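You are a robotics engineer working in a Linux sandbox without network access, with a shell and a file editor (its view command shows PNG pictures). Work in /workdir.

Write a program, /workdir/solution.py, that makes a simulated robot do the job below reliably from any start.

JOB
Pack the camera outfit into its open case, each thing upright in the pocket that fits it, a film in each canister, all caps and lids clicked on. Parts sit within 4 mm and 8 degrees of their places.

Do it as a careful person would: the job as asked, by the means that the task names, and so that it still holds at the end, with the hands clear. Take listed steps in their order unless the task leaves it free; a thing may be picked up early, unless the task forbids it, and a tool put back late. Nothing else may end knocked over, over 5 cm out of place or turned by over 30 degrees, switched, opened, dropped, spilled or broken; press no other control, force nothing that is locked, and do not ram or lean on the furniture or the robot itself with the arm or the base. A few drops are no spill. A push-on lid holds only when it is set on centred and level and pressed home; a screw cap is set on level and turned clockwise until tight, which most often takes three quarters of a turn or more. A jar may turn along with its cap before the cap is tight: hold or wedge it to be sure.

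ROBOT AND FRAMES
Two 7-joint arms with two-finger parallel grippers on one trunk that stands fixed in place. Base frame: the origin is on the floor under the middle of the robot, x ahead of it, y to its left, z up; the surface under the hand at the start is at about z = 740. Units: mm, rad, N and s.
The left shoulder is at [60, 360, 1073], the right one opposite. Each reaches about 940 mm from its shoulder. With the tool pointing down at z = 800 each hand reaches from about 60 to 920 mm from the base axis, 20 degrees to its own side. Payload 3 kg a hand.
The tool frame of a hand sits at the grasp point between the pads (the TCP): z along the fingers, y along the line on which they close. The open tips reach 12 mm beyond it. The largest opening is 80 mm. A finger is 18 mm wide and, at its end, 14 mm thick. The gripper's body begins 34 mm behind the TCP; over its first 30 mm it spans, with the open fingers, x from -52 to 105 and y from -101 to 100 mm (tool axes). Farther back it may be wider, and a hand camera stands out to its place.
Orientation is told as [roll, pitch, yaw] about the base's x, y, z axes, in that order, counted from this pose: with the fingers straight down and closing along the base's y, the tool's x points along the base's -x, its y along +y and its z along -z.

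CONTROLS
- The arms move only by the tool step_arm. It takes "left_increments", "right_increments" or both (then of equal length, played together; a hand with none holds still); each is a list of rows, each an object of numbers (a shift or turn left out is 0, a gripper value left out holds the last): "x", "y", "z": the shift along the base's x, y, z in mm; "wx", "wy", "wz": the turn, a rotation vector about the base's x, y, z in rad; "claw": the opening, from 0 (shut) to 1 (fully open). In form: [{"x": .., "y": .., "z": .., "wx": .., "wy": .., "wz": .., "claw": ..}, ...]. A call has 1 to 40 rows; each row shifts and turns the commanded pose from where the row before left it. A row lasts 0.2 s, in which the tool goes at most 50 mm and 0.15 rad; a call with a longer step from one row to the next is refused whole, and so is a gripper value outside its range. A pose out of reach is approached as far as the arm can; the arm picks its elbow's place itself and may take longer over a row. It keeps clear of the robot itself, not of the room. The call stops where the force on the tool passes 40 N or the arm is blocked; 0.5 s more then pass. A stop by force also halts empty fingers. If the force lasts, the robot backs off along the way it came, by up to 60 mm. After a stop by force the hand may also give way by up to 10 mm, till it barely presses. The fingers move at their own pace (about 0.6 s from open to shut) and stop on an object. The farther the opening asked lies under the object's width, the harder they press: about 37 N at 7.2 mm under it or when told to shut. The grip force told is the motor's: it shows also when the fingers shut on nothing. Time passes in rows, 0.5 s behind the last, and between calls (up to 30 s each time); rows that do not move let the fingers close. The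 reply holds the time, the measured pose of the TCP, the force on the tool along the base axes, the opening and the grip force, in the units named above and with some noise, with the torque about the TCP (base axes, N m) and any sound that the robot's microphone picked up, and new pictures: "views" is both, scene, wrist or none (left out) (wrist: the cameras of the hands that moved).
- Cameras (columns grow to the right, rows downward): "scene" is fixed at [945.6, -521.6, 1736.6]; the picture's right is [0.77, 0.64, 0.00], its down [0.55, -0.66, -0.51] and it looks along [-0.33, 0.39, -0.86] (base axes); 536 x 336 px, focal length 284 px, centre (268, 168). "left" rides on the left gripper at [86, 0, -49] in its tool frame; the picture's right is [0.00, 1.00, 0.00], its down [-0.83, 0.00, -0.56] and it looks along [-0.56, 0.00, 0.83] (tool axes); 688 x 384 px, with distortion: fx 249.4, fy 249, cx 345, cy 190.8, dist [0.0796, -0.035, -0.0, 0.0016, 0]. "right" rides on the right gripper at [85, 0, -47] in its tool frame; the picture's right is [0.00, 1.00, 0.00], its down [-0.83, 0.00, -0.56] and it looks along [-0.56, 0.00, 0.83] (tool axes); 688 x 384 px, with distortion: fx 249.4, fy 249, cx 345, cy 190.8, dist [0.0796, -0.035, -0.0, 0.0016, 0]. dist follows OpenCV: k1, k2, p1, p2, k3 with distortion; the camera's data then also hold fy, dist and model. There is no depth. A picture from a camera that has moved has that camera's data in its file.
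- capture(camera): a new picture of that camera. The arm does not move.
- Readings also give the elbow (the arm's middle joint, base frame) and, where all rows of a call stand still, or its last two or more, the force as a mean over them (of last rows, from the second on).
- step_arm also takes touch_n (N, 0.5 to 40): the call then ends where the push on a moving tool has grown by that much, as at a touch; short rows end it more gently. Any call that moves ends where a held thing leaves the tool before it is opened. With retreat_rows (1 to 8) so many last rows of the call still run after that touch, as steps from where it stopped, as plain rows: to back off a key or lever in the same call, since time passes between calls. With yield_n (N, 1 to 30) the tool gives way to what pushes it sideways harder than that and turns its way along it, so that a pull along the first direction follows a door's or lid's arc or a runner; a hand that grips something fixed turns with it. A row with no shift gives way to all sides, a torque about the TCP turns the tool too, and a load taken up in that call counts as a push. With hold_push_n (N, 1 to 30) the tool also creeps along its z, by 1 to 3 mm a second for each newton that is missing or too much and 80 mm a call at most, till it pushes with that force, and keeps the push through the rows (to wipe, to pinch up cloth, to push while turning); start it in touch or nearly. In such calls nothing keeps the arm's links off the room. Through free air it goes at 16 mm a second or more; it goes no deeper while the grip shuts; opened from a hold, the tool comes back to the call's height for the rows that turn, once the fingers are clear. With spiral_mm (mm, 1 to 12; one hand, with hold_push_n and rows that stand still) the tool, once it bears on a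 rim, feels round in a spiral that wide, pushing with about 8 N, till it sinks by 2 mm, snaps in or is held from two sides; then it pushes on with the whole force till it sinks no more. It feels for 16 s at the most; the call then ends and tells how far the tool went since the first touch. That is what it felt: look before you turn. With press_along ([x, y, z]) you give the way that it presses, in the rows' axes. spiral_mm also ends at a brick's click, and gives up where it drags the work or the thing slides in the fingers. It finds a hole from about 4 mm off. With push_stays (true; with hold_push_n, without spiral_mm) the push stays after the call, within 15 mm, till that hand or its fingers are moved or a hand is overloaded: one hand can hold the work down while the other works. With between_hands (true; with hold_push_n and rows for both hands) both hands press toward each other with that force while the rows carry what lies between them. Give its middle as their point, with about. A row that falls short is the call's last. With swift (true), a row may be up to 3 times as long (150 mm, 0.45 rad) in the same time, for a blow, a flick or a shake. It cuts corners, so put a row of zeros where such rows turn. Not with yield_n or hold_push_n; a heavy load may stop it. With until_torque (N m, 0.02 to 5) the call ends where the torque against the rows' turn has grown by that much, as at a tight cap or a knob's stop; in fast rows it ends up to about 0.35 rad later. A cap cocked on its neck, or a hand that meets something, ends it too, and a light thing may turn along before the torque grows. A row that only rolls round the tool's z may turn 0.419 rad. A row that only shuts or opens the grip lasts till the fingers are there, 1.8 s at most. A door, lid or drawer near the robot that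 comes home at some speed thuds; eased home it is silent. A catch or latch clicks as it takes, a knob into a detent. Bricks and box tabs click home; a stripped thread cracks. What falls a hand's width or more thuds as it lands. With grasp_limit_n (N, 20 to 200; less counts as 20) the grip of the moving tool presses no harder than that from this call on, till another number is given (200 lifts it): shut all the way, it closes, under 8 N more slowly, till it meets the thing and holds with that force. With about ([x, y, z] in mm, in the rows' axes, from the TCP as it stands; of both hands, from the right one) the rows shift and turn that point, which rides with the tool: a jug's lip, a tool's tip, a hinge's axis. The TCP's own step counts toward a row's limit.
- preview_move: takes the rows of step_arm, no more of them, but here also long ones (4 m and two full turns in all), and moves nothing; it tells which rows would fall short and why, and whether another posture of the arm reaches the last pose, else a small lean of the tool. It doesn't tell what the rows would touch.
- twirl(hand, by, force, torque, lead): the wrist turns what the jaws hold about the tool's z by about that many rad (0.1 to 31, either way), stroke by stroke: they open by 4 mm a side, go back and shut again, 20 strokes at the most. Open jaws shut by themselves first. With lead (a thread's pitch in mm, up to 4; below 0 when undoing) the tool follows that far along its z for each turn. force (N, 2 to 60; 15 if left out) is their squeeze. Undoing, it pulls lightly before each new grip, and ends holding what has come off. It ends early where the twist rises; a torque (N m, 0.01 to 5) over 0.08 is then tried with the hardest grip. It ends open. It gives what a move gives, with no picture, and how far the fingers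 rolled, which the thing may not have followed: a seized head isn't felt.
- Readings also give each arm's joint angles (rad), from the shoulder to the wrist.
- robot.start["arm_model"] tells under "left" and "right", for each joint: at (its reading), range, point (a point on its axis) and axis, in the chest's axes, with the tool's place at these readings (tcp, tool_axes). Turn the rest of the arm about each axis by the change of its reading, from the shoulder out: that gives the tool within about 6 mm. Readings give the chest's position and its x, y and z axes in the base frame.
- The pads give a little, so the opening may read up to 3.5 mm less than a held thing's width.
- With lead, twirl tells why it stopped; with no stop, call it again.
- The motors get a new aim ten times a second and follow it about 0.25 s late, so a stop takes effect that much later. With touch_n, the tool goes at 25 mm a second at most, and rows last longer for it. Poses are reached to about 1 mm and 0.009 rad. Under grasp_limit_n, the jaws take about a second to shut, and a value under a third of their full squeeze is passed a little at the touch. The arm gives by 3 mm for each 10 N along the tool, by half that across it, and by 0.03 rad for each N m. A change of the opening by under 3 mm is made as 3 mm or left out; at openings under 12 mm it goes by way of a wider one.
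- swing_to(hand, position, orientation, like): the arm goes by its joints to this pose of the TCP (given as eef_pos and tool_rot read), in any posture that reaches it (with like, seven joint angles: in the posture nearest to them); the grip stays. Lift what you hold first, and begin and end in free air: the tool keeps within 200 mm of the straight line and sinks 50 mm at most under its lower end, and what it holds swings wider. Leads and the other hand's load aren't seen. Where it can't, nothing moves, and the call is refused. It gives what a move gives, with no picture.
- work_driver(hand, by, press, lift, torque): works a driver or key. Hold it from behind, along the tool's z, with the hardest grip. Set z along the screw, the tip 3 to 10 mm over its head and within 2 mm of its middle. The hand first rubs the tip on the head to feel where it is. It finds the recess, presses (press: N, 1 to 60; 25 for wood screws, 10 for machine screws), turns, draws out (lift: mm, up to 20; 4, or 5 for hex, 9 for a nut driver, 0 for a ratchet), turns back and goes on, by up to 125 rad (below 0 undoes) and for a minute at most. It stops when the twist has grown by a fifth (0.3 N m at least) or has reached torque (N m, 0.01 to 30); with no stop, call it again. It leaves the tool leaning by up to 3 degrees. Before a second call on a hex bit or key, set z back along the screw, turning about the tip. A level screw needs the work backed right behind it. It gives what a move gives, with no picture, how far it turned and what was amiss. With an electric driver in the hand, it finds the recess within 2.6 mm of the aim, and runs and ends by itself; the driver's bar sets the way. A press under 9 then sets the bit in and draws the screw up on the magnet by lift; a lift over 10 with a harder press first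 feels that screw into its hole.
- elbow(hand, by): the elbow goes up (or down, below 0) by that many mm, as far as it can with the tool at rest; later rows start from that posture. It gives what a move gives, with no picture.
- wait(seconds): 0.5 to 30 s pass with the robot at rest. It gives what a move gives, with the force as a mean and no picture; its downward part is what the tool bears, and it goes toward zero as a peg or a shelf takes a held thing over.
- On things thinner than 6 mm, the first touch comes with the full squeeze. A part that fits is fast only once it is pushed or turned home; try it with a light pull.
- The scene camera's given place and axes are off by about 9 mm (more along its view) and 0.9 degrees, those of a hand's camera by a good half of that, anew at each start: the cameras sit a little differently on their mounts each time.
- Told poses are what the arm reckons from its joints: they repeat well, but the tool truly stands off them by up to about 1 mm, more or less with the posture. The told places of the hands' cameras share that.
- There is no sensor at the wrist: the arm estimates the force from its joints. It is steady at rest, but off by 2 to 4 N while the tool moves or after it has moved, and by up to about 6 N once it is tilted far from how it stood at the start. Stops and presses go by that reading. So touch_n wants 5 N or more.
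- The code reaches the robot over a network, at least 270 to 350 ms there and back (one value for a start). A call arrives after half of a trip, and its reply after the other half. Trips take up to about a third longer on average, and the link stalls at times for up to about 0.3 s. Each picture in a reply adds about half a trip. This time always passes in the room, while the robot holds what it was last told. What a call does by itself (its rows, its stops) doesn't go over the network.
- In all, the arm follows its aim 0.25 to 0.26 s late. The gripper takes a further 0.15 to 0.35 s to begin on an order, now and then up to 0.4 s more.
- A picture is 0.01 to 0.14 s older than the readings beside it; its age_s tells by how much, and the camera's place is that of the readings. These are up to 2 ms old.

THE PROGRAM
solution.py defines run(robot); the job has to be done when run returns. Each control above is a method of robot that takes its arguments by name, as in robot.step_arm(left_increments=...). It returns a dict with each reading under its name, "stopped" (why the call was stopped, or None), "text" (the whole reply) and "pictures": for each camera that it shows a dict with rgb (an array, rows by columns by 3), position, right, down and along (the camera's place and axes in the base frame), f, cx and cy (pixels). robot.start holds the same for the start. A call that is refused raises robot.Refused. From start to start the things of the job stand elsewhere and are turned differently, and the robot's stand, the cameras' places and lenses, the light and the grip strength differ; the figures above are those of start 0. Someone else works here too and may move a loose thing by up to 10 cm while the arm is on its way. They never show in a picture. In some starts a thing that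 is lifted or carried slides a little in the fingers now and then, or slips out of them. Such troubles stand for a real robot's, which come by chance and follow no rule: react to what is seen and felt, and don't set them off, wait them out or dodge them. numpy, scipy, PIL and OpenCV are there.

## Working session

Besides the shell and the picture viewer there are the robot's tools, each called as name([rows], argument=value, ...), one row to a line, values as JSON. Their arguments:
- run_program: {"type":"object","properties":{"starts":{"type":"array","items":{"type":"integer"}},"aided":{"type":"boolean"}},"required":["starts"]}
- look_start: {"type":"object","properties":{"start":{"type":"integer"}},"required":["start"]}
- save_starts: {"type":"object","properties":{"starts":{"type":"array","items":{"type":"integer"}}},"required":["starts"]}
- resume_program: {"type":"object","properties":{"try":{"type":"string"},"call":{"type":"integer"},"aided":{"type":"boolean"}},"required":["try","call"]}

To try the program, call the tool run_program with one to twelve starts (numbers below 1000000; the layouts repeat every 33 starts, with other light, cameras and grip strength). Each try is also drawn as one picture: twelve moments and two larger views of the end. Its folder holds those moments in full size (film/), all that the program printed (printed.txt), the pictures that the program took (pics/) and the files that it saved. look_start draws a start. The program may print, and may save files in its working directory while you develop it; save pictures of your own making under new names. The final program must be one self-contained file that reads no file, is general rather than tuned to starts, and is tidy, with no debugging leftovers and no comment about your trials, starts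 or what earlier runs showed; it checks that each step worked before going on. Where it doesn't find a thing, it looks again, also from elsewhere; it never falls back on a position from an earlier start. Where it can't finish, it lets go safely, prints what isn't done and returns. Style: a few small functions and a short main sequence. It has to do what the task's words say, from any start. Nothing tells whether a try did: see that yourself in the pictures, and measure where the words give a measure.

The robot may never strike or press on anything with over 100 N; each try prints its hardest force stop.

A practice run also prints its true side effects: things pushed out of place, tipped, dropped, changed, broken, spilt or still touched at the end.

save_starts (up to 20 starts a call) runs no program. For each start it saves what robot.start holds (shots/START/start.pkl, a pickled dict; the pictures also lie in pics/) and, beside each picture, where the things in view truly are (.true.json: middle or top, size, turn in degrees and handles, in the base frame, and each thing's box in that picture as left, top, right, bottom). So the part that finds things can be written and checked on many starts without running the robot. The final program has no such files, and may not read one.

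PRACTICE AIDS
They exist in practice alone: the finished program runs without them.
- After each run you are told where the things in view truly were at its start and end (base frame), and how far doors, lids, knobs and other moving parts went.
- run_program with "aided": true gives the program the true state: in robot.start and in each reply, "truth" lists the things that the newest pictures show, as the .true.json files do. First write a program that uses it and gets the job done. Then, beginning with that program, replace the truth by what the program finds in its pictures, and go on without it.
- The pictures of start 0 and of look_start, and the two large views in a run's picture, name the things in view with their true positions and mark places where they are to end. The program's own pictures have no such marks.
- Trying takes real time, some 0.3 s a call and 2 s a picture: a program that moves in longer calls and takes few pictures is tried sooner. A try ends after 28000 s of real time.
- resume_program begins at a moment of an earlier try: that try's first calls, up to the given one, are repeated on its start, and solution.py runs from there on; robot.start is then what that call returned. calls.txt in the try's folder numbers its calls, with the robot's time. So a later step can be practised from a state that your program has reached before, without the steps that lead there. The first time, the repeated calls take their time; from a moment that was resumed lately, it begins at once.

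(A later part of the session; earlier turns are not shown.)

View /workdir/view/a.png

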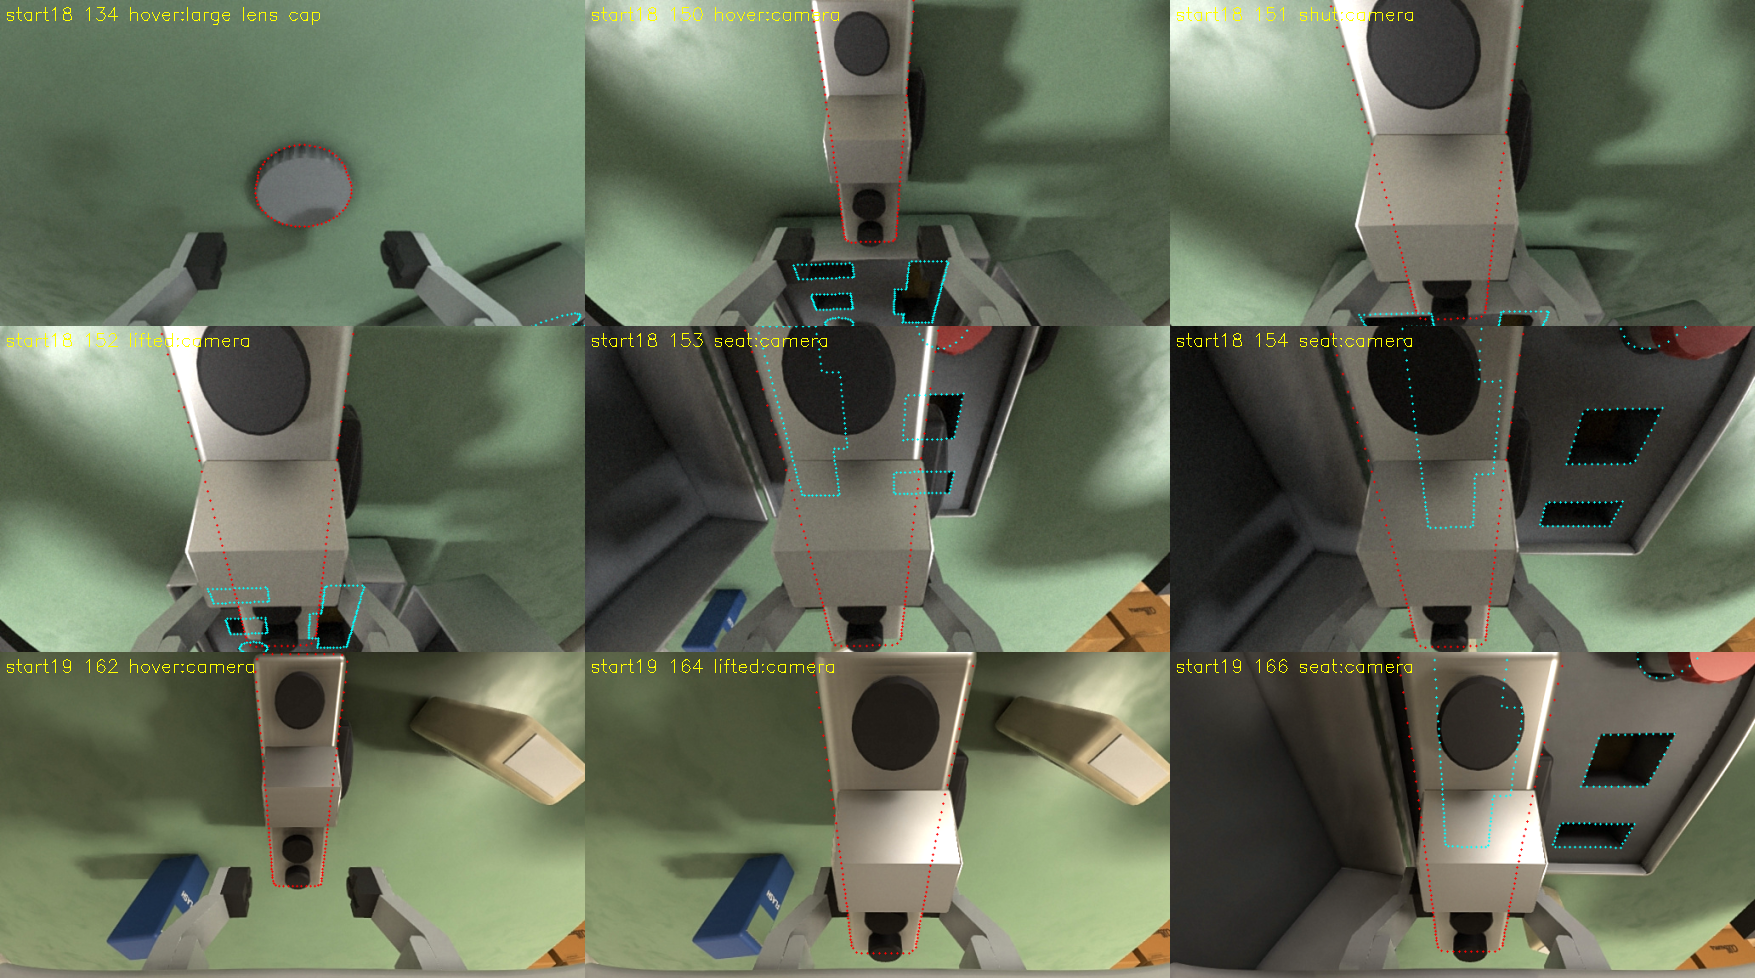

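```bash
cd /workdir && wc -l src/*.py && cat src/a_shapes.py src/b_vision.py
```

```text
  197 src/a_shapes.py
  158 src/b_vision.py
  103 src/c_find.py
   91 src/d_plan.py
   56 src/e_grips.py
  101 src/f_arm.py
   92 src/g_world.py
  105 src/h_handle.py
  181 src/i_job.py
 1084 total
"""Packs the camera outfit into its open case.

The hand cameras are calibrated on the case's pockets and the table is surveyed for the known shapes.
Then one thing after the other is measured from close by, carried along a clear path and seated by touch.
Lengths are in mm and angles in rad. A pose is [x, y, z, roll, pitch, yaw] in the base frame.
"""
import itertools
from collections import Counter, namedtuple
from dataclasses import dataclass

import cv2
import numpy as np
from scipy import ndimage
from scipy.optimize import least_squares
from scipy.sparse.csgraph import dijkstra
from scipy.spatial.transform import Rotation

# ---------------------------------------------------------------- geometry

Block = namedtuple("Block", "centre half radius axes")


def pose_of(x=0.0, y=0.0, z=0.0, pitch=0.0, yaw=0.0):
    return np.array([x, y, z, 0.0, pitch, yaw])


def axes_of(pose):
    return Rotation.from_euler("xyz", pose[..., 3:]).as_matrix()


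def to_base(pose, points):
    return points @ axes_of(pose).T + pose[:3]


def compose(outer, inner):
    """The pose that inner, given in the frame of outer, has; its yaw runs on beyond half a turn."""
    turn = Rotation.from_matrix(axes_of(outer) @ axes_of(inner)).as_euler("xyz")
    yaw = outer[5] + inner[5]
    return np.r_[to_base(outer, inner[:3]), turn[:2], yaw + wrap(turn[2] - yaw)]


def inverse(pose):
    turn = Rotation.from_matrix(axes_of(pose).T).as_euler("xyz")
    return np.r_[-pose[:3] @ axes_of(pose), turn[:2], wrap(turn[2] + pose[5]) - pose[5]]


def unit(vectors):
    return vectors / (np.linalg.norm(vectors, axis=-1, keepdims=True) + 1e-12)


def wrap(angle):
    return (angle + np.pi) % (2 * np.pi) - np.pi


def box(xs, ys, zs, radius=0.0):
    """A block between the given bounds; radius rounds its upright edges."""
    bounds = np.array([xs, ys, zs], float)
    return Block(bounds.mean(1), np.ptp(bounds, axis=1) / 2, radius, np.eye(3))


def drum(diameter, low, high):
    r = diameter / 2
    return box((-r, r), (-r, r), (low, high), r)


def circle(radius, height):
    angles = np.arange(36) * np.pi / 18
    return np.c_[radius * np.cos(angles), radius * np.sin(angles), np.full(36, height)]


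def placed(blocks, pose):
    return [Block(to_base(pose, b.centre), b.half, b.radius, axes_of(pose) @ b.axes) for b in blocks]


def distance(points, blocks):
    """Signed distance from each point to the nearest block."""
    nearest = np.full(points.shape[:-1], np.inf)
    for b in blocks:
        x, y, z = np.moveaxis(np.abs((points - b.centre) @ b.axes) - b.half + [b.radius, b.radius, 0], -1, 0)
        side = np.hypot(x.clip(0), y.clip(0)) + np.maximum(x, y).clip(None, 0) - b.radius
        nearest = np.minimum(nearest, np.hypot(side.clip(0), z.clip(0)) + np.maximum(side, z).clip(None, 0))
    return nearest


def corners(block):
    angles = np.arange(32) * np.pi / 16 + np.pi / 32
    ring = np.c_[np.cos(angles), np.sin(angles)]
    ring = np.unique(np.sign(ring) * (block.half[:2] - block.radius) + ring * block.radius, axis=0)
    points = [(x, y, z) for x, y in ring for z in (-block.half[2], block.half[2])]
    return np.array(points) @ block.axes.T + block.centre


def beads(block, size):
    """Rows of [x, y, z, radius]: small balls that stand for the block in tests of clearance."""
    r = min(size, block.half.min())
    grid = np.array(list(itertools.product(*[np.linspace(r - h, h - r, int(np.ceil((h - r) / (0.8 * r))) + 1) for h in block.half])))
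    core = block.half[:2] - max(block.radius, r)
    out = grid[:, :2] - grid[:, :2].clip(-core, core)
    grid[:, :2] -= out - unit(out) * np.linalg.norm(out, axis=1, keepdims=True).clip(0, max(block.radius - r, 0))
    return np.c_[grid @ block.axes.T + block.centre, np.full(len(grid), r)]


# ---------------------------------------------------------------- the outfit and its case

TABLE, FOAM, FLOOR = 740.0, 40.0, 12.0  # the foam's top and the pockets' floors are told from the table


@dataclass(eq=False)
class Kind:
    name: str
    size: tuple
    look: list  # blocks whose hull is what shows against the mat
    grips: tuple  # how far above its foot the fingers may end
    extras: tuple = ()  # blocks that jut out of it


def bevelled(x, y, low, high, bevel):
    cut = 0.6 * bevel
    return [box((-x, x), (-y, y), (low + cut, high - cut), bevel), box((cut - x, x - cut), (cut - y, y - cut), (low, high), bevel - cut)]


def lens(name, width, height, grips):
    return Kind(name, (width, width, height), [drum(width - 0.6, 8, height - 8.5), drum(width - 8.5, 8, height)], grips)


def cap(name, width):
    return Kind(name, (width, width, 12), [drum(width - 0.5, 0.6, 11.5)], (1.5,))


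CAMERA = Kind("camera", (128, 34, 68), bevelled(63.5, 16.5, 2.4, 69, 3.8), (47, 50),
              (box((-15, 39), (-29, 0), (4, 58)), box((-8, 32), (-16, 16), (60, 86)), box((-58, 58), (-9, 9), (60, 77))))
METER = Kind("light meter", (22, 52, 72), bevelled(11, 26, 0, 72, 4), (45, 52))
FLASH = Kind("flash unit", (32, 40, 82), bevelled(15.8, 19.6, 0.5, 81.2, 3.2), (54, 62))
CANISTER = Kind("canister", (33, 33, 53), [drum(33, 1, 53)], (34,))
FILM = Kind("film", (24, 24, 42), [drum(23.5, 2.5, 41.5), drum(11, 3, 46.5)], (33,))
LID = Kind("canister lid", (39, 39, 10), [drum(38, 0.5, 9.5)], (1.5,))
LENSES = [lens("short lens", 45, 44, (30,)), lens("medium lens", 52, 60, (35,)), lens("long lens", 58, 88, (56, 64))]
CAPS = [cap("small lens cap", 45), cap("medium lens cap", 52), cap("large lens cap", 58)]

# Pockets as (thing, x, y, yaw) in the frame of the case, whose lid stands open on its +x side.
POCKETS = [(CANISTER, -48, -82, 0), (CANISTER, -48, -32, 0), (CANISTER, -48, 18, 0),
           (LENSES[0], -48, -136, 0), (LENSES[1], 44, -125, 0), (LENSES[2], 44, -36, 0),
           (CAMERA, 50, 88, -np.pi / 2), (FLASH, -48, 80, np.pi / 2), (METER, -48, 140, np.pi / 2)]
CAMERA_POCKET = [(-65, -18), (-16, -18), (-16, -30), (40, -30), (40, -18), (65, -18), (65, 18), (-65, 18)]
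CHAMFER = 2.2

LID_POSE = pose_of(103, 0, 53, pitch=0.169)
CASE_BULK = [box((-98, 100), (-174, 174), (0, 52)), box((-127, -98), (-50, 50), (15, 45)),
             *placed([box((0, 64), (-174, 174), (0, 197))], LID_POSE)]
CASE_PARTS = [box((-98, 100), (-174, 174), (0, FOAM - 5)), CASE_BULK[1],
              *[box(xs, (-174, 174), (0, 52)) for xs in ((-100, -94), (94, 104))],
              *[box((-98, 100), ys, (0, 52)) for ys in ((-175, -170), (170, 175))],
              *placed([box((52, 64), (-174, 174), (0, 197)), box((0, 64), (-174, 174), (192, 197)),
                       box((0, 64), (-174, 174), (0, 5)), box((0, 64), (-175, -170), (0, 197)),
                       box((0, 64), (170, 175), (0, 197))], LID_POSE)]


def is_round(kind):
    return kind.size[0] == kind.size[1]


def parts(kind):
    x, y, height = kind.size
    return [box((-x / 2, x / 2), (-y / 2, y / 2), (0, height), x / 2 * is_round(kind)), *kind.extras]


def pocket_rim(kind, x, y, yaw):
    """The corners of a pocket's mouth, anticlockwise; a round one's lie at the foot of its chamfer."""
    a, b = np.array(kind.size[:2]) / 2 + 1
    rim = CAMERA_POCKET if kind is CAMERA else [(-a, -b), (a, -b), (a, b), (-a, b)]
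    return to_base(pose_of(x, y, FOAM, yaw=yaw), circle(a, -CHAMFER) if is_round(kind) else np.c_[rim, np.zeros(len(rim))])


@dataclass(eq=False)
class Thing:
    kind: Kind
    pose: np.ndarray  # of the middle of its foot

    def blocks(self):
        return placed(parts(self.kind), self.pose)


def blocks_of(things):
    return [block for thing in things for block in thing.blocks()]


def seats():
    """Where each thing ends, in the frame of the case and in the order of packing. A film is let go inside its canister."""
    for kind, x, y, yaw in POCKETS:
        stack = [(kind, 0)]
        if kind is CANISTER:
            stack += [(FILM, 24), (LID, 47)]
        if kind in LENSES:
            stack += [(CAPS[LENSES.index(kind)], kind.size[2] - 8)]
        yield from (Thing(part, pose_of(x, y, FLOOR + z, yaw=yaw)) for part, z in stack)


# ---------------------------------------------------------------- pictures


def fingers(opening):
    """Both fingers in the frame of the hand's pose, whose z points back to the wrist and whose -x to the camera."""
    steps = [(9, 0, 14, -12, 7), (10, 5, 20, 7, 17), (11, 11, 27, 17, 36)]
    return [box((-x, x), (side * (opening / 2 + near), side * (opening / 2 + far)), (low, high))
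            for side in (-1, 1) for x, near, far, low, high in steps]


class View:
    """A picture and its camera. The mount, a shift and a turn, corrects the camera's told place."""

    def __init__(self, picture, mount, tool=None, opening=0.0):
        self.told = np.array(picture["position"], float), np.array([picture[k] for k in ("right", "down", "along")]).T
        self.mount, self.tool, self.opening = mount, tool, opening
        self.lens = np.array([[picture["f"], 0, picture["cx"] - 0.5], [0, picture.get("fy", picture["f"]), picture["cy"] - 0.5], [0, 0, 1]])
        self.dist = np.array(picture.get("dist", np.zeros(5)), float)
        self.rgb = cv2.GaussianBlur(picture["rgb"].astype(np.float32), (0, 0), 0.7)
        red, green, self.blue = cv2.split(self.rgb)
        self.green = green - np.maximum(red, self.blue)
        share = self.green / (green + 15)
        self.solid = np.clip(1.6 - 2.4 * share / max(np.percentile(share, 92), 0.12), 0, 1)  # 0 on the green mat
        self.free = np.ones(self.green.shape, np.float32)

    def frame(self):
        origin, axes = self.told
        return origin + axes @ self.mount[:3], axes @ Rotation.from_rotvec(self.mount[3:] / 100).as_matrix()

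    def flat(self, points):
        """Undistorted picture coordinates; what is far out of view is kept from folding back into it."""
        origin, axes = self.frame()
        local = (points - origin) @ axes
        return local[..., :2] / np.maximum(local[..., 2:], np.linalg.norm(local[..., :2], axis=-1, keepdims=True) / 1.7)

    def project(self, points):
        x, y = np.moveaxis(self.flat(points), -1, 0)
        k1, k2, p1, p2, k3 = self.dist
        r2 = x * x + y * y
        gain = 1 + r2 * (k1 + r2 * (k2 + r2 * k3)) + 2 * p1 * y + 2 * p2 * x
        return np.stack([x * gain + p2 * r2, y * gain + p1 * r2], -1) * self.lens.diagonal()[:2] + self.lens[:2, 2]

    def mask(self, blocks):
        """Marks the pixels in which neither these blocks nor the fingers show."""
        origin, axes = self.frame()
        height, width = self.green.shape
        pixels = np.mgrid[:width:2, :height:2].T.reshape(-1, 1, 2) + 0.5
        rays = np.c_[cv2.undistortPoints(pixels, self.lens, self.dist)[:, 0], np.ones(len(pixels))] @ axes.T
        hit = np.zeros(len(rays), bool)
        for b in blocks + placed(fingers(self.opening), self.tool):
            start, way = (origin - b.centre) @ b.axes, rays @ b.axes + 1e-9
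            middle, span = -start / way, (b.half + 2) / np.abs(way)
            hit |= (middle - span).max(1).clip(0) < (middle + span).min(1)
        self.free = cv2.resize(np.float32(~hit).reshape(height // 2, -1), (width, height))
        self.free[:4] = self.free[-4:] = self.free[:, :4] = self.free[:, -4:] = 0
        return self


def sample(image, pixels, order=1):
    return ndimage.map_coordinates(image, [pixels[..., 1], pixels[..., 0]], order=order, prefilter=False)


def along(loop, spacing):
    """Probes round a closed line: pairs of a point and one a little farther on."""
    steps = np.roll(loop, -1, 0) - loop
    ends = np.cumsum(np.linalg.norm(steps, axis=1))
    marks = np.arange(spacing / 2, ends[-1], spacing)
    side = np.searchsorted(ends, marks)
    ways = unit(steps[side])
    points = loop[side] + steps[side] - ways * (ends[side] - marks)[:, None]
    return np.stack([points, points + ways / 2])


def across(view, probes):
    """The probes' pixels and the outward normals there."""
    pixels, ahead = view.project(probes)
    return pixels, unit(ahead - pixels)[..., ::-1] * [-1, 1]


def silhouette(view, kind, pose, spacing=3.0):
    """Probes, in the thing's own frame, on its outline as this view sees it."""
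    points = np.vstack([corners(b) for b in kind.look])
    hull = cv2.convexHull(np.float32(view.flat(to_base(pose, points))), clockwise=True, returnPoints=False)
    return along(points[hull[:, 0]], spacing)


def find_edges(view, image, probes, radius):
    """Where the image rises most steeply across each probe: which were found, their pixels and their normals."""
    pixels, normals = across(view, probes)
    steps = np.arange(-radius - 0.5, radius + 0.6, 0.25)
    line = pixels[:, None] + normals[:, None] * steps[:, None]
    slope = ndimage.gaussian_filter1d(sample(image, line), 2, order=1) * 4
    peak = slope[:, 1:-1].argmax(1) + 1
    before, best, after = (slope[np.arange(len(peak)), peak + k] for k in (-1, 0, 1))
    shift = steps[peak] + (before - after) / np.minimum(before - 2 * best + after, -1e-6) / 8
    seen = sample(view.free, line).min(1) > 0.99
    found = seen & (best > 1.0) & (best >= np.maximum(before, after))
    return seen, found, pixels + normals * np.where(found, shift, 0)[:, None], normals


def fit_edges(pose, free, outlines, radii, mounts=(), doubt=30.0):
    """Moves the free parts of a pose, and any mounts, till the outlines lie on the pictures' edges.

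    outlines(pose) yields (view, image, probes). Returns the pose and how many of the visible probes agree, of how many.
    """
    pose, n = pose.copy(), len(free)
    first = np.r_[pose[free], np.zeros(6 * len(mounts))]
    scale = np.r_[np.array([1, 1, 0.1, 0.02, 0.02, 0.02])[free] * doubt, np.tile([10, 10, 10, 1, 1, 1], len(mounts))]

    def misses(values):
        pose[free] = values[:n]
        for mount, part in zip(mounts, values[n:].reshape(-1, 6)):
            mount[:] = part
        gaps = [((view.project(to_base(pose, points)) - edges) * normals).sum(1) for view, points, edges, normals in matches]
        return np.concatenate(gaps + [(values - first) / scale])

    values = np.r_[pose[free], np.ravel(mounts)]
    for radius in radii:
        matches, visible = [], 0
        for view, image, probes in outlines(pose):
            seen, found, edges, normals = find_edges(view, image, to_base(pose, probes), radius)
            matches.append((view, probes[0, found], edges[found], normals[found]))
            visible += seen.sum()
        values = least_squares(misses, values, loss="cauchy", f_scale=radius / 5, x_scale=scale, max_nfev=8).x
        gaps = misses(values)[:-len(values)]
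    return pose, (np.abs(gaps) < 1.0).sum(), visible


# ---------------------------------------------------------------- finding the case


def spot_case(views, pockets):
    """The rough pose of the case: where the pattern of its pockets shows best in a picture laid flat."""
    template = np.ones((89, 165), np.float32)
    for pocket in pockets:
        cv2.fillPoly(template, [np.int32((pocket_rim(*pocket)[:, 1::-1] + [164, 88]) / 2 + 0.5)], 0)
    grid = np.moveaxis(np.mgrid[350:1000:2, -560:560:2, :1], 0, -1)[:, :, 0] + [0, 0, TABLE + FOAM]
    found = []
    for view, yaw in itertools.product(views, np.arange(-0.2, 0.21, 0.05)):
        turned = cv2.warpAffine(template, cv2.getRotationMatrix2D((82, 44), np.degrees(yaw), 1), (165, 89), borderValue=1)
        scores = cv2.matchTemplate(sample(view.blue, view.project(grid)), turned, cv2.TM_CCOEFF_NORMED)
        _, score, _, (column, row) = cv2.minMaxLoc(scores)
        found.append((score, pose_of(*grid[row + 44, column + 82, :2], TABLE, yaw=yaw)))
    return max(found, key=lambda f: f[0])


def pocket_outlines(views, pockets):
    """For fit_edges: the mouths of these pockets, without the part of a round one that hides its chamfer."""
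    def outlines(pose):
        for view, pocket in itertools.product(views, pockets):
            probes = along(pocket_rim(*pocket), 4.0)
            point, ahead = to_base(pose, probes)
            sight = view.frame()[0] - point
            steep = (sight * np.cross(unit(ahead - point), [0, 0, 1])).sum(1) < 0.7 * sight[:, 2]
            yield view, view.blue, probes[:, steep | (not is_round(pocket[0]))]
    return outlines
```

```bash
cd /workdir && cat src/c_find.py src/d_plan.py src/e_grips.py
```

```text
# ---------------------------------------------------------------- finding the loose things


def nearest_views(views, point, count):
    clear = [v for v in views if sample(v.free, v.project(point[None]))[0] > 0.5]
    return sorted(clear, key=lambda v: np.linalg.norm(v.frame()[0] - point))[:count]


def contrast(views, kind, pose, shifts=np.zeros((1, 3))):
    """For each shift of the pose: how well the outline parts something from the mat, from -1 to 1."""
    total, weight = 0.0, 10.0
    for view in views:
        probes = to_base(pose, silhouette(view, kind, pose, 6.0))
        pixels, normals = view.project(probes[0] + shifts[:, None]), across(view, probes)[1]
        inside, outside = pixels - 3 * normals, pixels + 2 * normals
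        free = sample(view.free, outside, 0)
        total += (free * (sample(view.solid, inside) - sample(view.solid, outside))).sum(1)
        weight += free.sum(1)
    return total / weight


def measure(views, thing, radii):
    """The thing with its outline fitted to the views, and the share of the outline that agrees."""
    def outlines(pose):
        return [(view, view.green, silhouette(view, thing.kind, pose)) for view in views]
    pose, agree, visible = fit_edges(thing.pose, [0, 1] if is_round(thing.kind) else [0, 1, 5], outlines, radii)
    return Thing(thing.kind, pose), agree / (visible + 10)


def top_outlines(views, kind):
    """For fit_edges: a packed canister's white part above the foam, or the blue glass that lies 3 mm deep in a lens."""
    def outlines(pose):
        for view in views:
            if kind is CANISTER:
                probes = silhouette(view, kind, pose, 1.5)
                yield view, -view.blue, probes[:, probes[0, :, 2] > FOAM - FLOOR + 3]
            else:
                probes = along(circle(kind.size[0] / 2 - 6, kind.size[2]), 2.0)
                far = (to_base(pose, probes[0]) - pose[:3])[:, :2] @ (pose[:3] - view.frame()[0])[:2] > 0
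                yield view, view.rgb[..., 0] - view.blue, probes - np.outer(far, [0, 0, 3])
    return outlines


def vanished(views, thing):
    """Whether the mat shows where the thing should be."""
    core = to_base(thing.pose, beads(parts(thing.kind)[0], 8)[:, :3])
    near = [view for view in nearest_views(views, core.mean(0), 4) if np.linalg.norm(view.frame()[0] - core.mean(0)) < 520]
    return bool(near) and np.mean([sample(view.solid, view.project(core)) for view in near]) < 0.55


def facing(views, thing):
    """Turns the camera the right way round: it has a black knob on one side of its middle and the bright prism on the other."""
    spots = to_base(thing.pose, np.array([(x, y, 75) for x in (-25, 25) for y in (-4, 0, 4)]))
    knob, prism = sum(np.log(sample(v.blue, v.project(spots)) + 10) for v in views).reshape(2, -1).sum(1)
    return Thing(thing.kind, thing.pose + pose_of(yaw=np.pi * (thing.kind is CAMERA and knob > prism)))


def footprints(views, table):
    """Where something stands on the mat: the grid, the marked cells, and the mat's outline."""
    grid = np.moveaxis(np.mgrid[180:1150:3, -780:780:3, :1], 0, -1)[:, :, 0] + [0, 0, table + 6]
    solid, seen = 0.0, 0.0
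    for view in views:
        pixels = view.project(grid)
        free = sample(view.free, pixels, 0) / np.linalg.norm(grid - view.frame()[0], axis=2) ** 2
        solid, seen = solid + free * sample(view.solid, pixels), seen + free
    labels, _ = ndimage.label(ndimage.binary_opening(solid < 0.3 * seen, iterations=3))
    mat = cv2.convexHull(np.argwhere(labels == np.bincount(labels[labels > 0]).argmax())[:, ::-1].astype(np.int32))
    on_mat = ndimage.binary_erosion(cv2.fillConvexPoly(np.zeros(seen.shape), mat, 1), iterations=3)
    return grid - [0, 0, 6], on_mat & (solid > 0.65 * seen), on_mat


def guesses(views, kinds, grid, marked):
    """Yields (score, thing): the best places for each kind on each footprint."""
    depth = ndimage.distance_transform_edt(marked) * 3
    labels, count = ndimage.label(depth > 6)
    for label, kind in itertools.product(range(1, count + 1), kinds):
        spots = grid[(labels == label) & (depth > 0.3 * min(kind.size[:2]))]
        for _ in range(3):
            if not len(spots):
                break
            middle = spots.mean(0)
            near = nearest_views(views, middle + [0, 0, 6], 6)
            yaws = [0.0] if is_round(kind) else np.arange(0, np.pi, 0.12 if kind is CAMERA else 0.26)
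            scores = np.array([contrast(near, kind, pose_of(*middle, yaw=yaw), spots - middle) for yaw in yaws]).reshape(len(yaws), -1)
            turn, spot = np.unravel_index(scores.argmax(), scores.shape)
            if scores.max() < 0.25:
                break
            thing, share = measure(near, Thing(kind, pose_of(*spots[spot], yaw=yaws[turn])), [4, 4, 4])
            yield share, facing(near, thing)
            spots = spots[distance(spots, thing.blocks()) > 8]


def pick_out(found, wanted, known):
    """The best guesses that do not overlap each other or a known thing, as many of each kind as are wanted."""
    wanted, things = list(wanted), []
    for _, thing in sorted(found, key=lambda f: -f[0]):
        core = to_base(thing.pose, beads(parts(thing.kind)[0], 8)[:, :3])
        if thing.kind in wanted and distance(core, blocks_of(things + known)).min() > 2:
            wanted.remove(thing.kind)
            things.append(thing)
    return things


# ---------------------------------------------------------------- reach, clearance and paths

SIDES = {"left": 1, "right": -1}
HAND = np.vstack([beads(block, size) for block, size in [
    (box((-21, 21), (-102, 102), (35, 49)), 7), (box((-28, 28), (-103, 103), (44, 102)), 18),  # palm
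    (box((-10, 10), (40, 98), (104, 127)), 10), (box((-38, 38), (-92, -30), (112, 160)), 24),  # cable and its socket
    (box((29, 53), (-17, 17), (47, 84)), 7), (box((-115, -73), (-21, 21), (46, 88)), 21),  # block and camera
    (box((-80, -30), (-9, 9), (70, 98)), 9), (drum(92, 100, 290), 46)]])  # stalk and last link


def hand_beads(side, opening, held=()):
    """The left hand is the mirror image of the right one."""
    return np.vstack([HAND * [1, -SIDES[side], 1, 1]] + [beads(b, 4.5) for b in fingers(opening)] + [beads(b, 8) for b in held])


def posture(side, poses):
    """With the elbow up: whether the arm reaches each pose, its last joint's angle, and beads for wrist and forearm."""
    shoulder, axes = np.array([60, 360 * SIDES[side], 1073]), axes_of(poses)
    back, ahead = axes[..., 2], axes[..., 0]
    centre = poses[:, :3] + 207 * back
    inward = unit(shoulder - centre - back * ((shoulder - centre) * back).sum(1, keepdims=True))
    wrist = centre + 88 * inward
    span, home = np.linalg.norm(shoulder - wrist, axis=1), unit(shoulder - wrist)
    lateral = unit(np.cross(home, [0, 0, 1]))
    bend = np.arccos(np.clip((span ** 2 + 47620) / (785.6 * span), -1, 1))[:, None] + 0.21
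    forearm = home * np.cos(bend) + np.cross(lateral, home) * np.sin(bend)
    flex = np.arctan2((forearm * inward).sum(1), (forearm * back).sum(1))
    heading = np.arctan2(-home[:, 1], -home[:, 0]) - poses[:, 5]
    twist = np.arctan2((np.cross(inward, ahead) * back).sum(1), -(inward * ahead).sum(1))
    twist = -SIDES[side] * (heading + wrap(twist - heading))
    reached = (span < 717.5) & (span > 280) & (flex > -0.35) & (twist > -3.5) & (twist < 2.2 - np.abs(poses[:, 4]))
    bulge = unit(np.cross(back, inward)) * SIDES[side]
    links = [np.c_[wrist + f * forearm + b * bulge, np.full(len(poses), r)]
             for f, b, r in ((0, 0, 68), (0, 70, 72), (70, 75, 55), (140, 70, 55), (210, 0, 72), (280, 0, 72))]
    return reached, twist, np.stack(links, 1)


def clearance(side, poses, hand, blocks):
    """The least gap between the arm and the blocks at each pose; -inf where it is out of reach."""
    reached, _, links = posture(side, poses)
    gaps = np.full(len(poses), -np.inf)
    if reached.any():
        poses, links = poses[reached], links[reached]
        points = np.concatenate([hand[:, :3] @ axes_of(poses).transpose(0, 2, 1) + poses[:, None, :3], links[..., :3]], 1)
        radii = np.r_[hand[:, 3], links[0, :, 3]]
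        low, high = (points - radii[:, None]).min((0, 1)), (points + radii[:, None]).max((0, 1))
        near = [b for b in blocks if (np.abs(b.centre - (low + high) / 2) < np.abs(b.axes) @ b.half + (high - low) / 2 + 20).all()]
        gaps[reached] = (distance(points, near) - radii).min(1).clip(None, 20)
    return gaps


def length(shift):
    """How far the hand's parts move in such a change of pose."""
    return np.linalg.norm(shift[..., :3], axis=-1) + 110 * np.linalg.norm(shift[..., 3:], axis=-1)


def route(side, start, goal, hand, blocks):
    """Waypoints of a short, low and clear path from start to goal, or None."""
    ends = [start, goal] + [p + pose_of(x, 0, z) for p in (start, goal) for x in (0, -50) for z in (20, 45, 75, 115, 170, 250)]
    ys = np.arange(min(start[1], goal[1]) - 140, max(start[1], goal[1]) + 180, 90)
    vias = [np.r_[x, y, z, p[3:]] for p in (start, goal) for x in range(420, 830, 100) for y in ys for z in TABLE + np.array([130, 190, 290])]
    nodes = np.array(ends + vias)
    least = np.minimum(clearance(side, nodes[:2], hand, blocks), 2) - 1

    def clear(poses):
        margin = (least + 0.2 * length(poses[:, None] - nodes[:2])).min(1).clip(None, 14)
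        return clearance(side, poses, hand, blocks) > margin

    keep = np.r_[True, True, clear(nodes[2:])]
    count, nodes = keep[:len(ends)].sum(), nodes[keep]
    height = (nodes[:, 2] + nodes[:, 2, None]) / 2 - TABLE
    cost = length(nodes - nodes[:, None]) * (1 + height / 400) + 30
    cost[count:, count:] = 0
    passed = set()
    for _ in range(500):
        before = dijkstra(cost, indices=1, return_predecessors=True)[1]
        if before[0] < 0:
            return None
        path = [0]
        while path[-1] != 1:
            path.append(before[path[-1]])
        for a, b in set(zip(path, path[1:])) - passed:
            if clear(np.linspace(nodes[a], nodes[b], int(length(nodes[a] - nodes[b]) / 10) + 3)[1:-1]).all():
                passed.add((a, b))
            else:
                cost[a, b] = cost[b, a] = 0
        if passed.issuperset(zip(path, path[1:])):
            return nodes[path[1:]]
    return None


# ---------------------------------------------------------------- choosing grips

Grip = namedtuple("Grip", "side hold width")  # hold: the hand's pose in the frame of the thing
Stance = namedtuple("Stance", "gap pose opening")  # pose: the thing's, turned as the hand takes or leaves it
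UPRIGHT, SLANTING = (0, 0.15, -0.15, 0.3, -0.3), (0.45, 0.6, 0.7, 0.8)
UP = pose_of(z=40)  # the straight way onto a thing or a seat
ROOMY, TIGHT = 6.0, 2.0


def grips(kind, tilts):
    """The ways to hold such a thing. A slanting hand grips deeper, and at its longest reach a little short."""
    x, y, _ = kind.size
    faces = [(0, 0, x)] if is_round(kind) else [(-28, 0, y), (-28, np.pi, y)] if kind is CAMERA else [(0, np.pi / 2, x), (0, 0, y)]
    for tilt, tips, (offset, turn, width), side in itertools.product(tilts, kind.grips, faces, SIDES):
        height = max(tips - 12 * (tilt > 0.4), 1.5) + 12 * np.cos(tilt) + 9 * abs(np.sin(tilt))
        short = 6 * (tilt > 0.75 and tips > 2)
        yield Grip(side, pose_of(offset + short * np.cos(turn), short * np.sin(turn), height, tilt, turn), width)


def stance(grip, thing, blocks, spares=(9,), skews=(0.0,)):
    """The roomiest way of having this grip on the thing, or None. Jaws that come askew turn the thing as they shut."""
    period = 0.2 if is_round(thing.kind) else 2 * np.pi if thing.kind is CAMERA else np.pi
    turns = list(itertools.product(period * np.arange(-int(13 / period), 13 / period), skews))
    poses = np.array([thing.pose + pose_of(yaw=turn + skew) for turn, skew in turns])
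    hands = np.c_[axes_of(poses) @ grip.hold[:3] + poses[:, :3], poses[:, 3:] + grip.hold[3:]]
    bother = np.abs(posture(grip.side, hands)[1] + 0.5) / 4 + 4 * np.abs(turns)[:, 1]
    best = None
    for opening in np.minimum(np.add(spares, grip.width), 80):
        gaps = np.full(len(poses), ROOMY)
        for share in (0, 1, 0.5):
            left = gaps > TIGHT
            gaps[left] = np.minimum(gaps[left], clearance(grip.side, hands[left] + share * UP, hand_beads(grip.side, opening), blocks))
        choice = np.where(gaps > TIGHT, gaps - bother, -np.inf).argmax()
        if gaps[choice] > (best.gap + 1 if best else TIGHT):
            best = Stance(gaps[choice], poses[choice], opening)
    return best


def takes(thing, blocks):
    """Yields each (grip, stance) with which the thing can be picked up, however it then hangs."""
    loosely = [(16, 9)] if is_round(thing.kind) else [(16, 9, 32), (0, 0.25, -0.25, 0.5, -0.5)]
    for grip in grips(thing.kind, UPRIGHT + SLANTING):
        if take := stance(grip, thing, blocks + thing.blocks(), *loosely):
            yield grip, take


def merit(grip, take, put=None):
    """Prefers room round the hand, an upright hand and the nearer arm."""
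    return take.gap + (put or take).gap - 12 * abs(grip.hold[4]) + SIDES[grip.side] * take.pose[1] / 300 - grip.width / 50


def can_carry(thing, grip, take, put, blocks):
    hand = hand_beads(grip.side, grip.width, placed(parts(thing.kind), inverse(grip.hold)))
    return route(grip.side, compose(take.pose, grip.hold) + UP, compose(put.pose, grip.hold) + UP, hand, blocks) is not None
```

```bash
cd /workdir && cat src/f_arm.py src/g_world.py
```

```text
# ---------------------------------------------------------------- the arms


class Setback(Exception):
    """A step that did not work; the job goes on from a fresh look."""


class Arm:
    def __init__(self, robot, side):
        self.robot, self.side, self.mount = robot, side, np.zeros(6)
        self.kind, self.hold = None, None  # what it holds, and the hand's pose in that thing's frame
        self.aim, self.moves = pose_of(), 0
        self.note(robot.start)

    @property
    def held(self):
        return placed(parts(self.kind), inverse(self.hold)) if self.kind else []

    def beads(self):
        return hand_beads(self.side, self.width, self.held)

    def note(self, reply, disturbed=False):
        """Takes in a reply. The commanded pose is reckoned as a mean of the readings since it was last disturbed."""
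        self.reply, self.width = reply, reply[f"{self.side}_width"]
        self.pose = np.r_[reply[f"{self.side}_eef_pos"], reply[f"{self.side}_tool_rot"]]
        self.pose[5] = self.aim[5] + wrap(self.pose[5] - self.aim[5])
        self.moves = 1 if disturbed or reply["stopped"] or length(self.pose - self.aim) > 5 else self.moves + 1
        self.aim = self.aim + (self.pose - self.aim) / self.moves

    def rows(self, goal, count):
        poses, self.aim = np.linspace(self.aim, goal, count + 1), np.array(goal)
        turns = Rotation.from_matrix(axes_of(poses[1:]) @ axes_of(poses[:-1]).transpose(0, 2, 1)).as_rotvec()
        return [dict(zip(("x", "y", "z", "wx", "wy", "wz"), row)) for row in np.c_[np.diff(poses[:, :3], axis=0), turns].tolist()]

    def step(self, rows, **options):
        self.note(self.robot.step_arm(**{f"{self.side}_increments": rows}, **options), "hold_push_n" in options)

    def move(self, goal, pace=None, **options):
        """Goes straight to the pose, by pace mm a row; tells whether it got there."""
        shift = goal - self.aim
        pace = pace or (20 if self.kind else 45)
        count = int(max(np.linalg.norm(shift[:3]) / pace, np.linalg.norm(shift[3:]) / (0.08 if self.kind else 0.14))) + 1
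        for part in np.linspace(self.aim, goal, (count + 39) // 40 + 1)[1:]:
            self.step(self.rows(part, min(count, 40)), **options)
            if self.reply["stopped"]:
                return False
        return length(self.pose - goal) < 8

    def lower(self, height):
        """Goes straight down to that height or to a touch; tells whether it got there."""
        return self.move(self.aim + pose_of(z=height - self.aim[2]), pace=4, touch_n=7)

    def settle(self, goal):
        """Works off the small error that friction leaves in the hand's place and turn."""
        for _ in range(4):
            error = (goal - self.pose) * [1, 1, 0, 0.6, 0.6, 0.6]
            if length(error) > 0.65:
                self.move(self.aim + error - pose_of(z=0.5))

    def press(self, force, spiral=0):
        """Pushes down, feeling round in a spiral of that width if any; tells whether a click was heard."""
        self.step([{}] * 12, hold_push_n=force, press_along=[0, 0, -1], **({"spiral_mm": spiral} if spiral else {}))
        return "snap" in self.reply["text"]

    def raise_elbow(self):
        """Paths are planned with the elbow up, from where it strays over time."""
        shoulder = [60, 360 * SIDES[self.side], 1073]
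        lateral = unit(np.cross(to_base(self.pose, np.array([0, 0, 207])) - shoulder, [0, 0, 1]))
        if abs(np.subtract(self.reply[f"{self.side}_elbow"], shoulder) @ lateral) > 70:
            self.note(self.robot.elbow(hand=self.side, by=200))

    def travel(self, goal, blocks):
        path = route(self.side, self.aim, goal, self.beads(), blocks)
        if path is None:
            raise Setback(f"the {self.side} hand has no way to {goal[:3].round()}")
        for pose in path:
            self.raise_elbow()
            if not self.move(pose):
                raise Setback(f"the {self.side} hand did not get to {goal[:3].round()}")

    def jaws(self, opening):
        self.step([{"claw": opening / 80}])

    def look(self):
        return View(self.robot.capture(camera=self.side)["pictures"][self.side], self.mount, self.pose, self.width)

    def tour(self, poses, blocks):
        """Pictures from those of the poses that are in reach and clear."""
        views = []
        for pose in poses:
            if clearance(self.side, pose[None], self.beads(), blocks) > 8:
                self.travel(pose, blocks)
                views.append(self.look())
        return views

    def park(self, blocks):
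        rest = pose_of(490, 590 * SIDES[self.side], TABLE + 290)
        if length(self.pose - rest) > 10:
            self.travel(rest, blocks)


# ---------------------------------------------------------------- what is where

GROUND = box((100, 1200), (-800, 800), (TABLE - 45, TABLE - 5))
UNSEEN = box((150, 1200), (-800, 800), (TABLE, TABLE + 100))  # the room that things not yet found may take up
SURVEY = [(470, 150, 0.2, 0), (470, 450, 0.2, 0), (690, 480, 0.3, 0), (690, 230, 0.3, 0), (750, 480, 0.3, -1.6),
          (900, 500, 0.6, -3.0), (900, 220, 0.6, -3.3), (860, 30, 0.6, -3.5), (560, 350, 0.3, -3.1)]  # x, y, pitch, yaw; left hand


class World:
    def __init__(self, robot):
        self.robot, self.arms = robot, {side: Arm(robot, side) for side in SIDES}
        self.case, self.slid, self.mat = None, pose_of(), np.zeros((0, 3))
        self.loose, self.packed, self.todo = [], [], list(seats())

    def missing(self):
        return list((Counter(seat.kind for seat in self.todo) - Counter(thing.kind for thing in self.loose)).elements())

    def fixed(self, shift=0.0):
        return [GROUND] + placed(CASE_PARTS + blocks_of(self.packed), self.case + shift)

    def blocks(self, without=None):
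        return self.fixed() + blocks_of(thing for thing in self.loose if thing is not without)

    def use(self, side):
        """This side's arm, with the other one out of its way."""
        for arm in self.arms.values():
            if arm.side != side:
                arm.park(self.blocks())
        return self.arms[side]


def find_case(world):
    """The rough pose of the case, from the first pictures or else from other places."""
    arms = world.arms.values()
    score, world.case = spot_case([View(world.robot.start["pictures"][a.side], a.mount) for a in arms], POCKETS)
    for arm, y in itertools.product(arms, (200, 400)):
        if score < 0.45:
            score, world.case = spot_case(arm.tour([pose_of(560, y * SIDES[arm.side], TABLE + 330)], [UNSEEN]), POCKETS)
    if score < 0.45:
        raise Setback("the case was not found")


def calibrate(world, side):
    """Finds the hand camera's true mount and the case's exact pose from pictures of the pockets."""
    arm, s = world.use(side), SIDES[side]
    stands = [(-20, 0, 220, 0, 0), (-30, 50, 145, 0.45, 0), (-30, -50, 145, 0.45, 0), (-60, 0, 160, -0.3, 0),
              (-30, 0, 160, 0, s), (-30, 0, 160, 0, -1.1 * s), (-30, 0, 160, 0.3, -2 * s)]
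    views = [view.mask([]) for view in arm.tour([world.case + pose_of(*stand) for stand in stands], world.fixed() + [UNSEEN])]
    rough = spot_case(views[:1], POCKETS)[1]
    world.case, agree, visible = fit_edges(rough, [0, 1, 2, 5], pocket_outlines(views, POCKETS), [14, 12, 9, 7, 5, 4, 3, 2], [arm.mount])
    if agree < 0.6 * visible:
        raise Setback(f"the {side} camera could not be calibrated")
    return views


def track_case(world, views, hidden=()):
    """Measures the case anew by its empty pockets."""
    empty = [p for p in POCKETS if any(seat.kind is p[0] and tuple(seat.pose[:2]) == p[1:3] for seat in world.todo)]
    views = [view.mask(placed(CASE_PARTS[2:6] + blocks_of(world.packed), world.case) + placed(hidden, view.tool)) for view in views]
    case, agree, visible = fit_edges(world.case, [0, 1, 2, 5], pocket_outlines(views, empty), [7, 5, 3, 2], doubt=5.0)
    say("track", (case - world.case).round(3), agree, visible)  # DEV
    if agree < 0.5 * visible:
        raise Setback("the case is not where it was")
    world.case = case


def survey(world, side):
    poses = [pose_of(x, y * SIDES[side], TABLE + 285, pitch, yaw * SIDES[side]) for x, y, pitch, yaw in SURVEY]
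    return world.use(side).tour(poses, world.fixed() + [UNSEEN])


def take_stock(world, views, least):
    """Forgets the things that have left their places and looks for all that are missing."""
    views = [view.mask(placed(CASE_BULK + blocks_of(world.packed), world.case)) for view in views]
    world.loose = [thing for thing in world.loose if not vanished(views, thing)]
    grid, marked, on_mat = footprints(views, TABLE)
    marked &= distance(grid + [0, 0, 6], blocks_of(world.loose)) > 5
    world.mat = max(world.mat, grid[::8, ::8][ndimage.binary_erosion(on_mat, iterations=25)[::8, ::8]], key=len)
    found = [(score, thing) for score, thing in guesses(views, set(world.missing()), grid, marked) if score > least]
    world.loose += pick_out(found, world.missing(), world.loose)
    say("stock", [(t.kind.name, t.pose[:2].round().tolist()) for t in world.loose], "missing", [k.name for k in world.missing()])  # DEV


def search(world):
    """Looks for missing things, first with the hand that worked last."""
    views = []
    for side, least in zip(sorted(SIDES, key=lambda side: -world.arms[side].reply["time_s"]), (0.55, 0.3)):
        if world.missing():
            views += survey(world, side)
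            take_stock(world, views, least)
```

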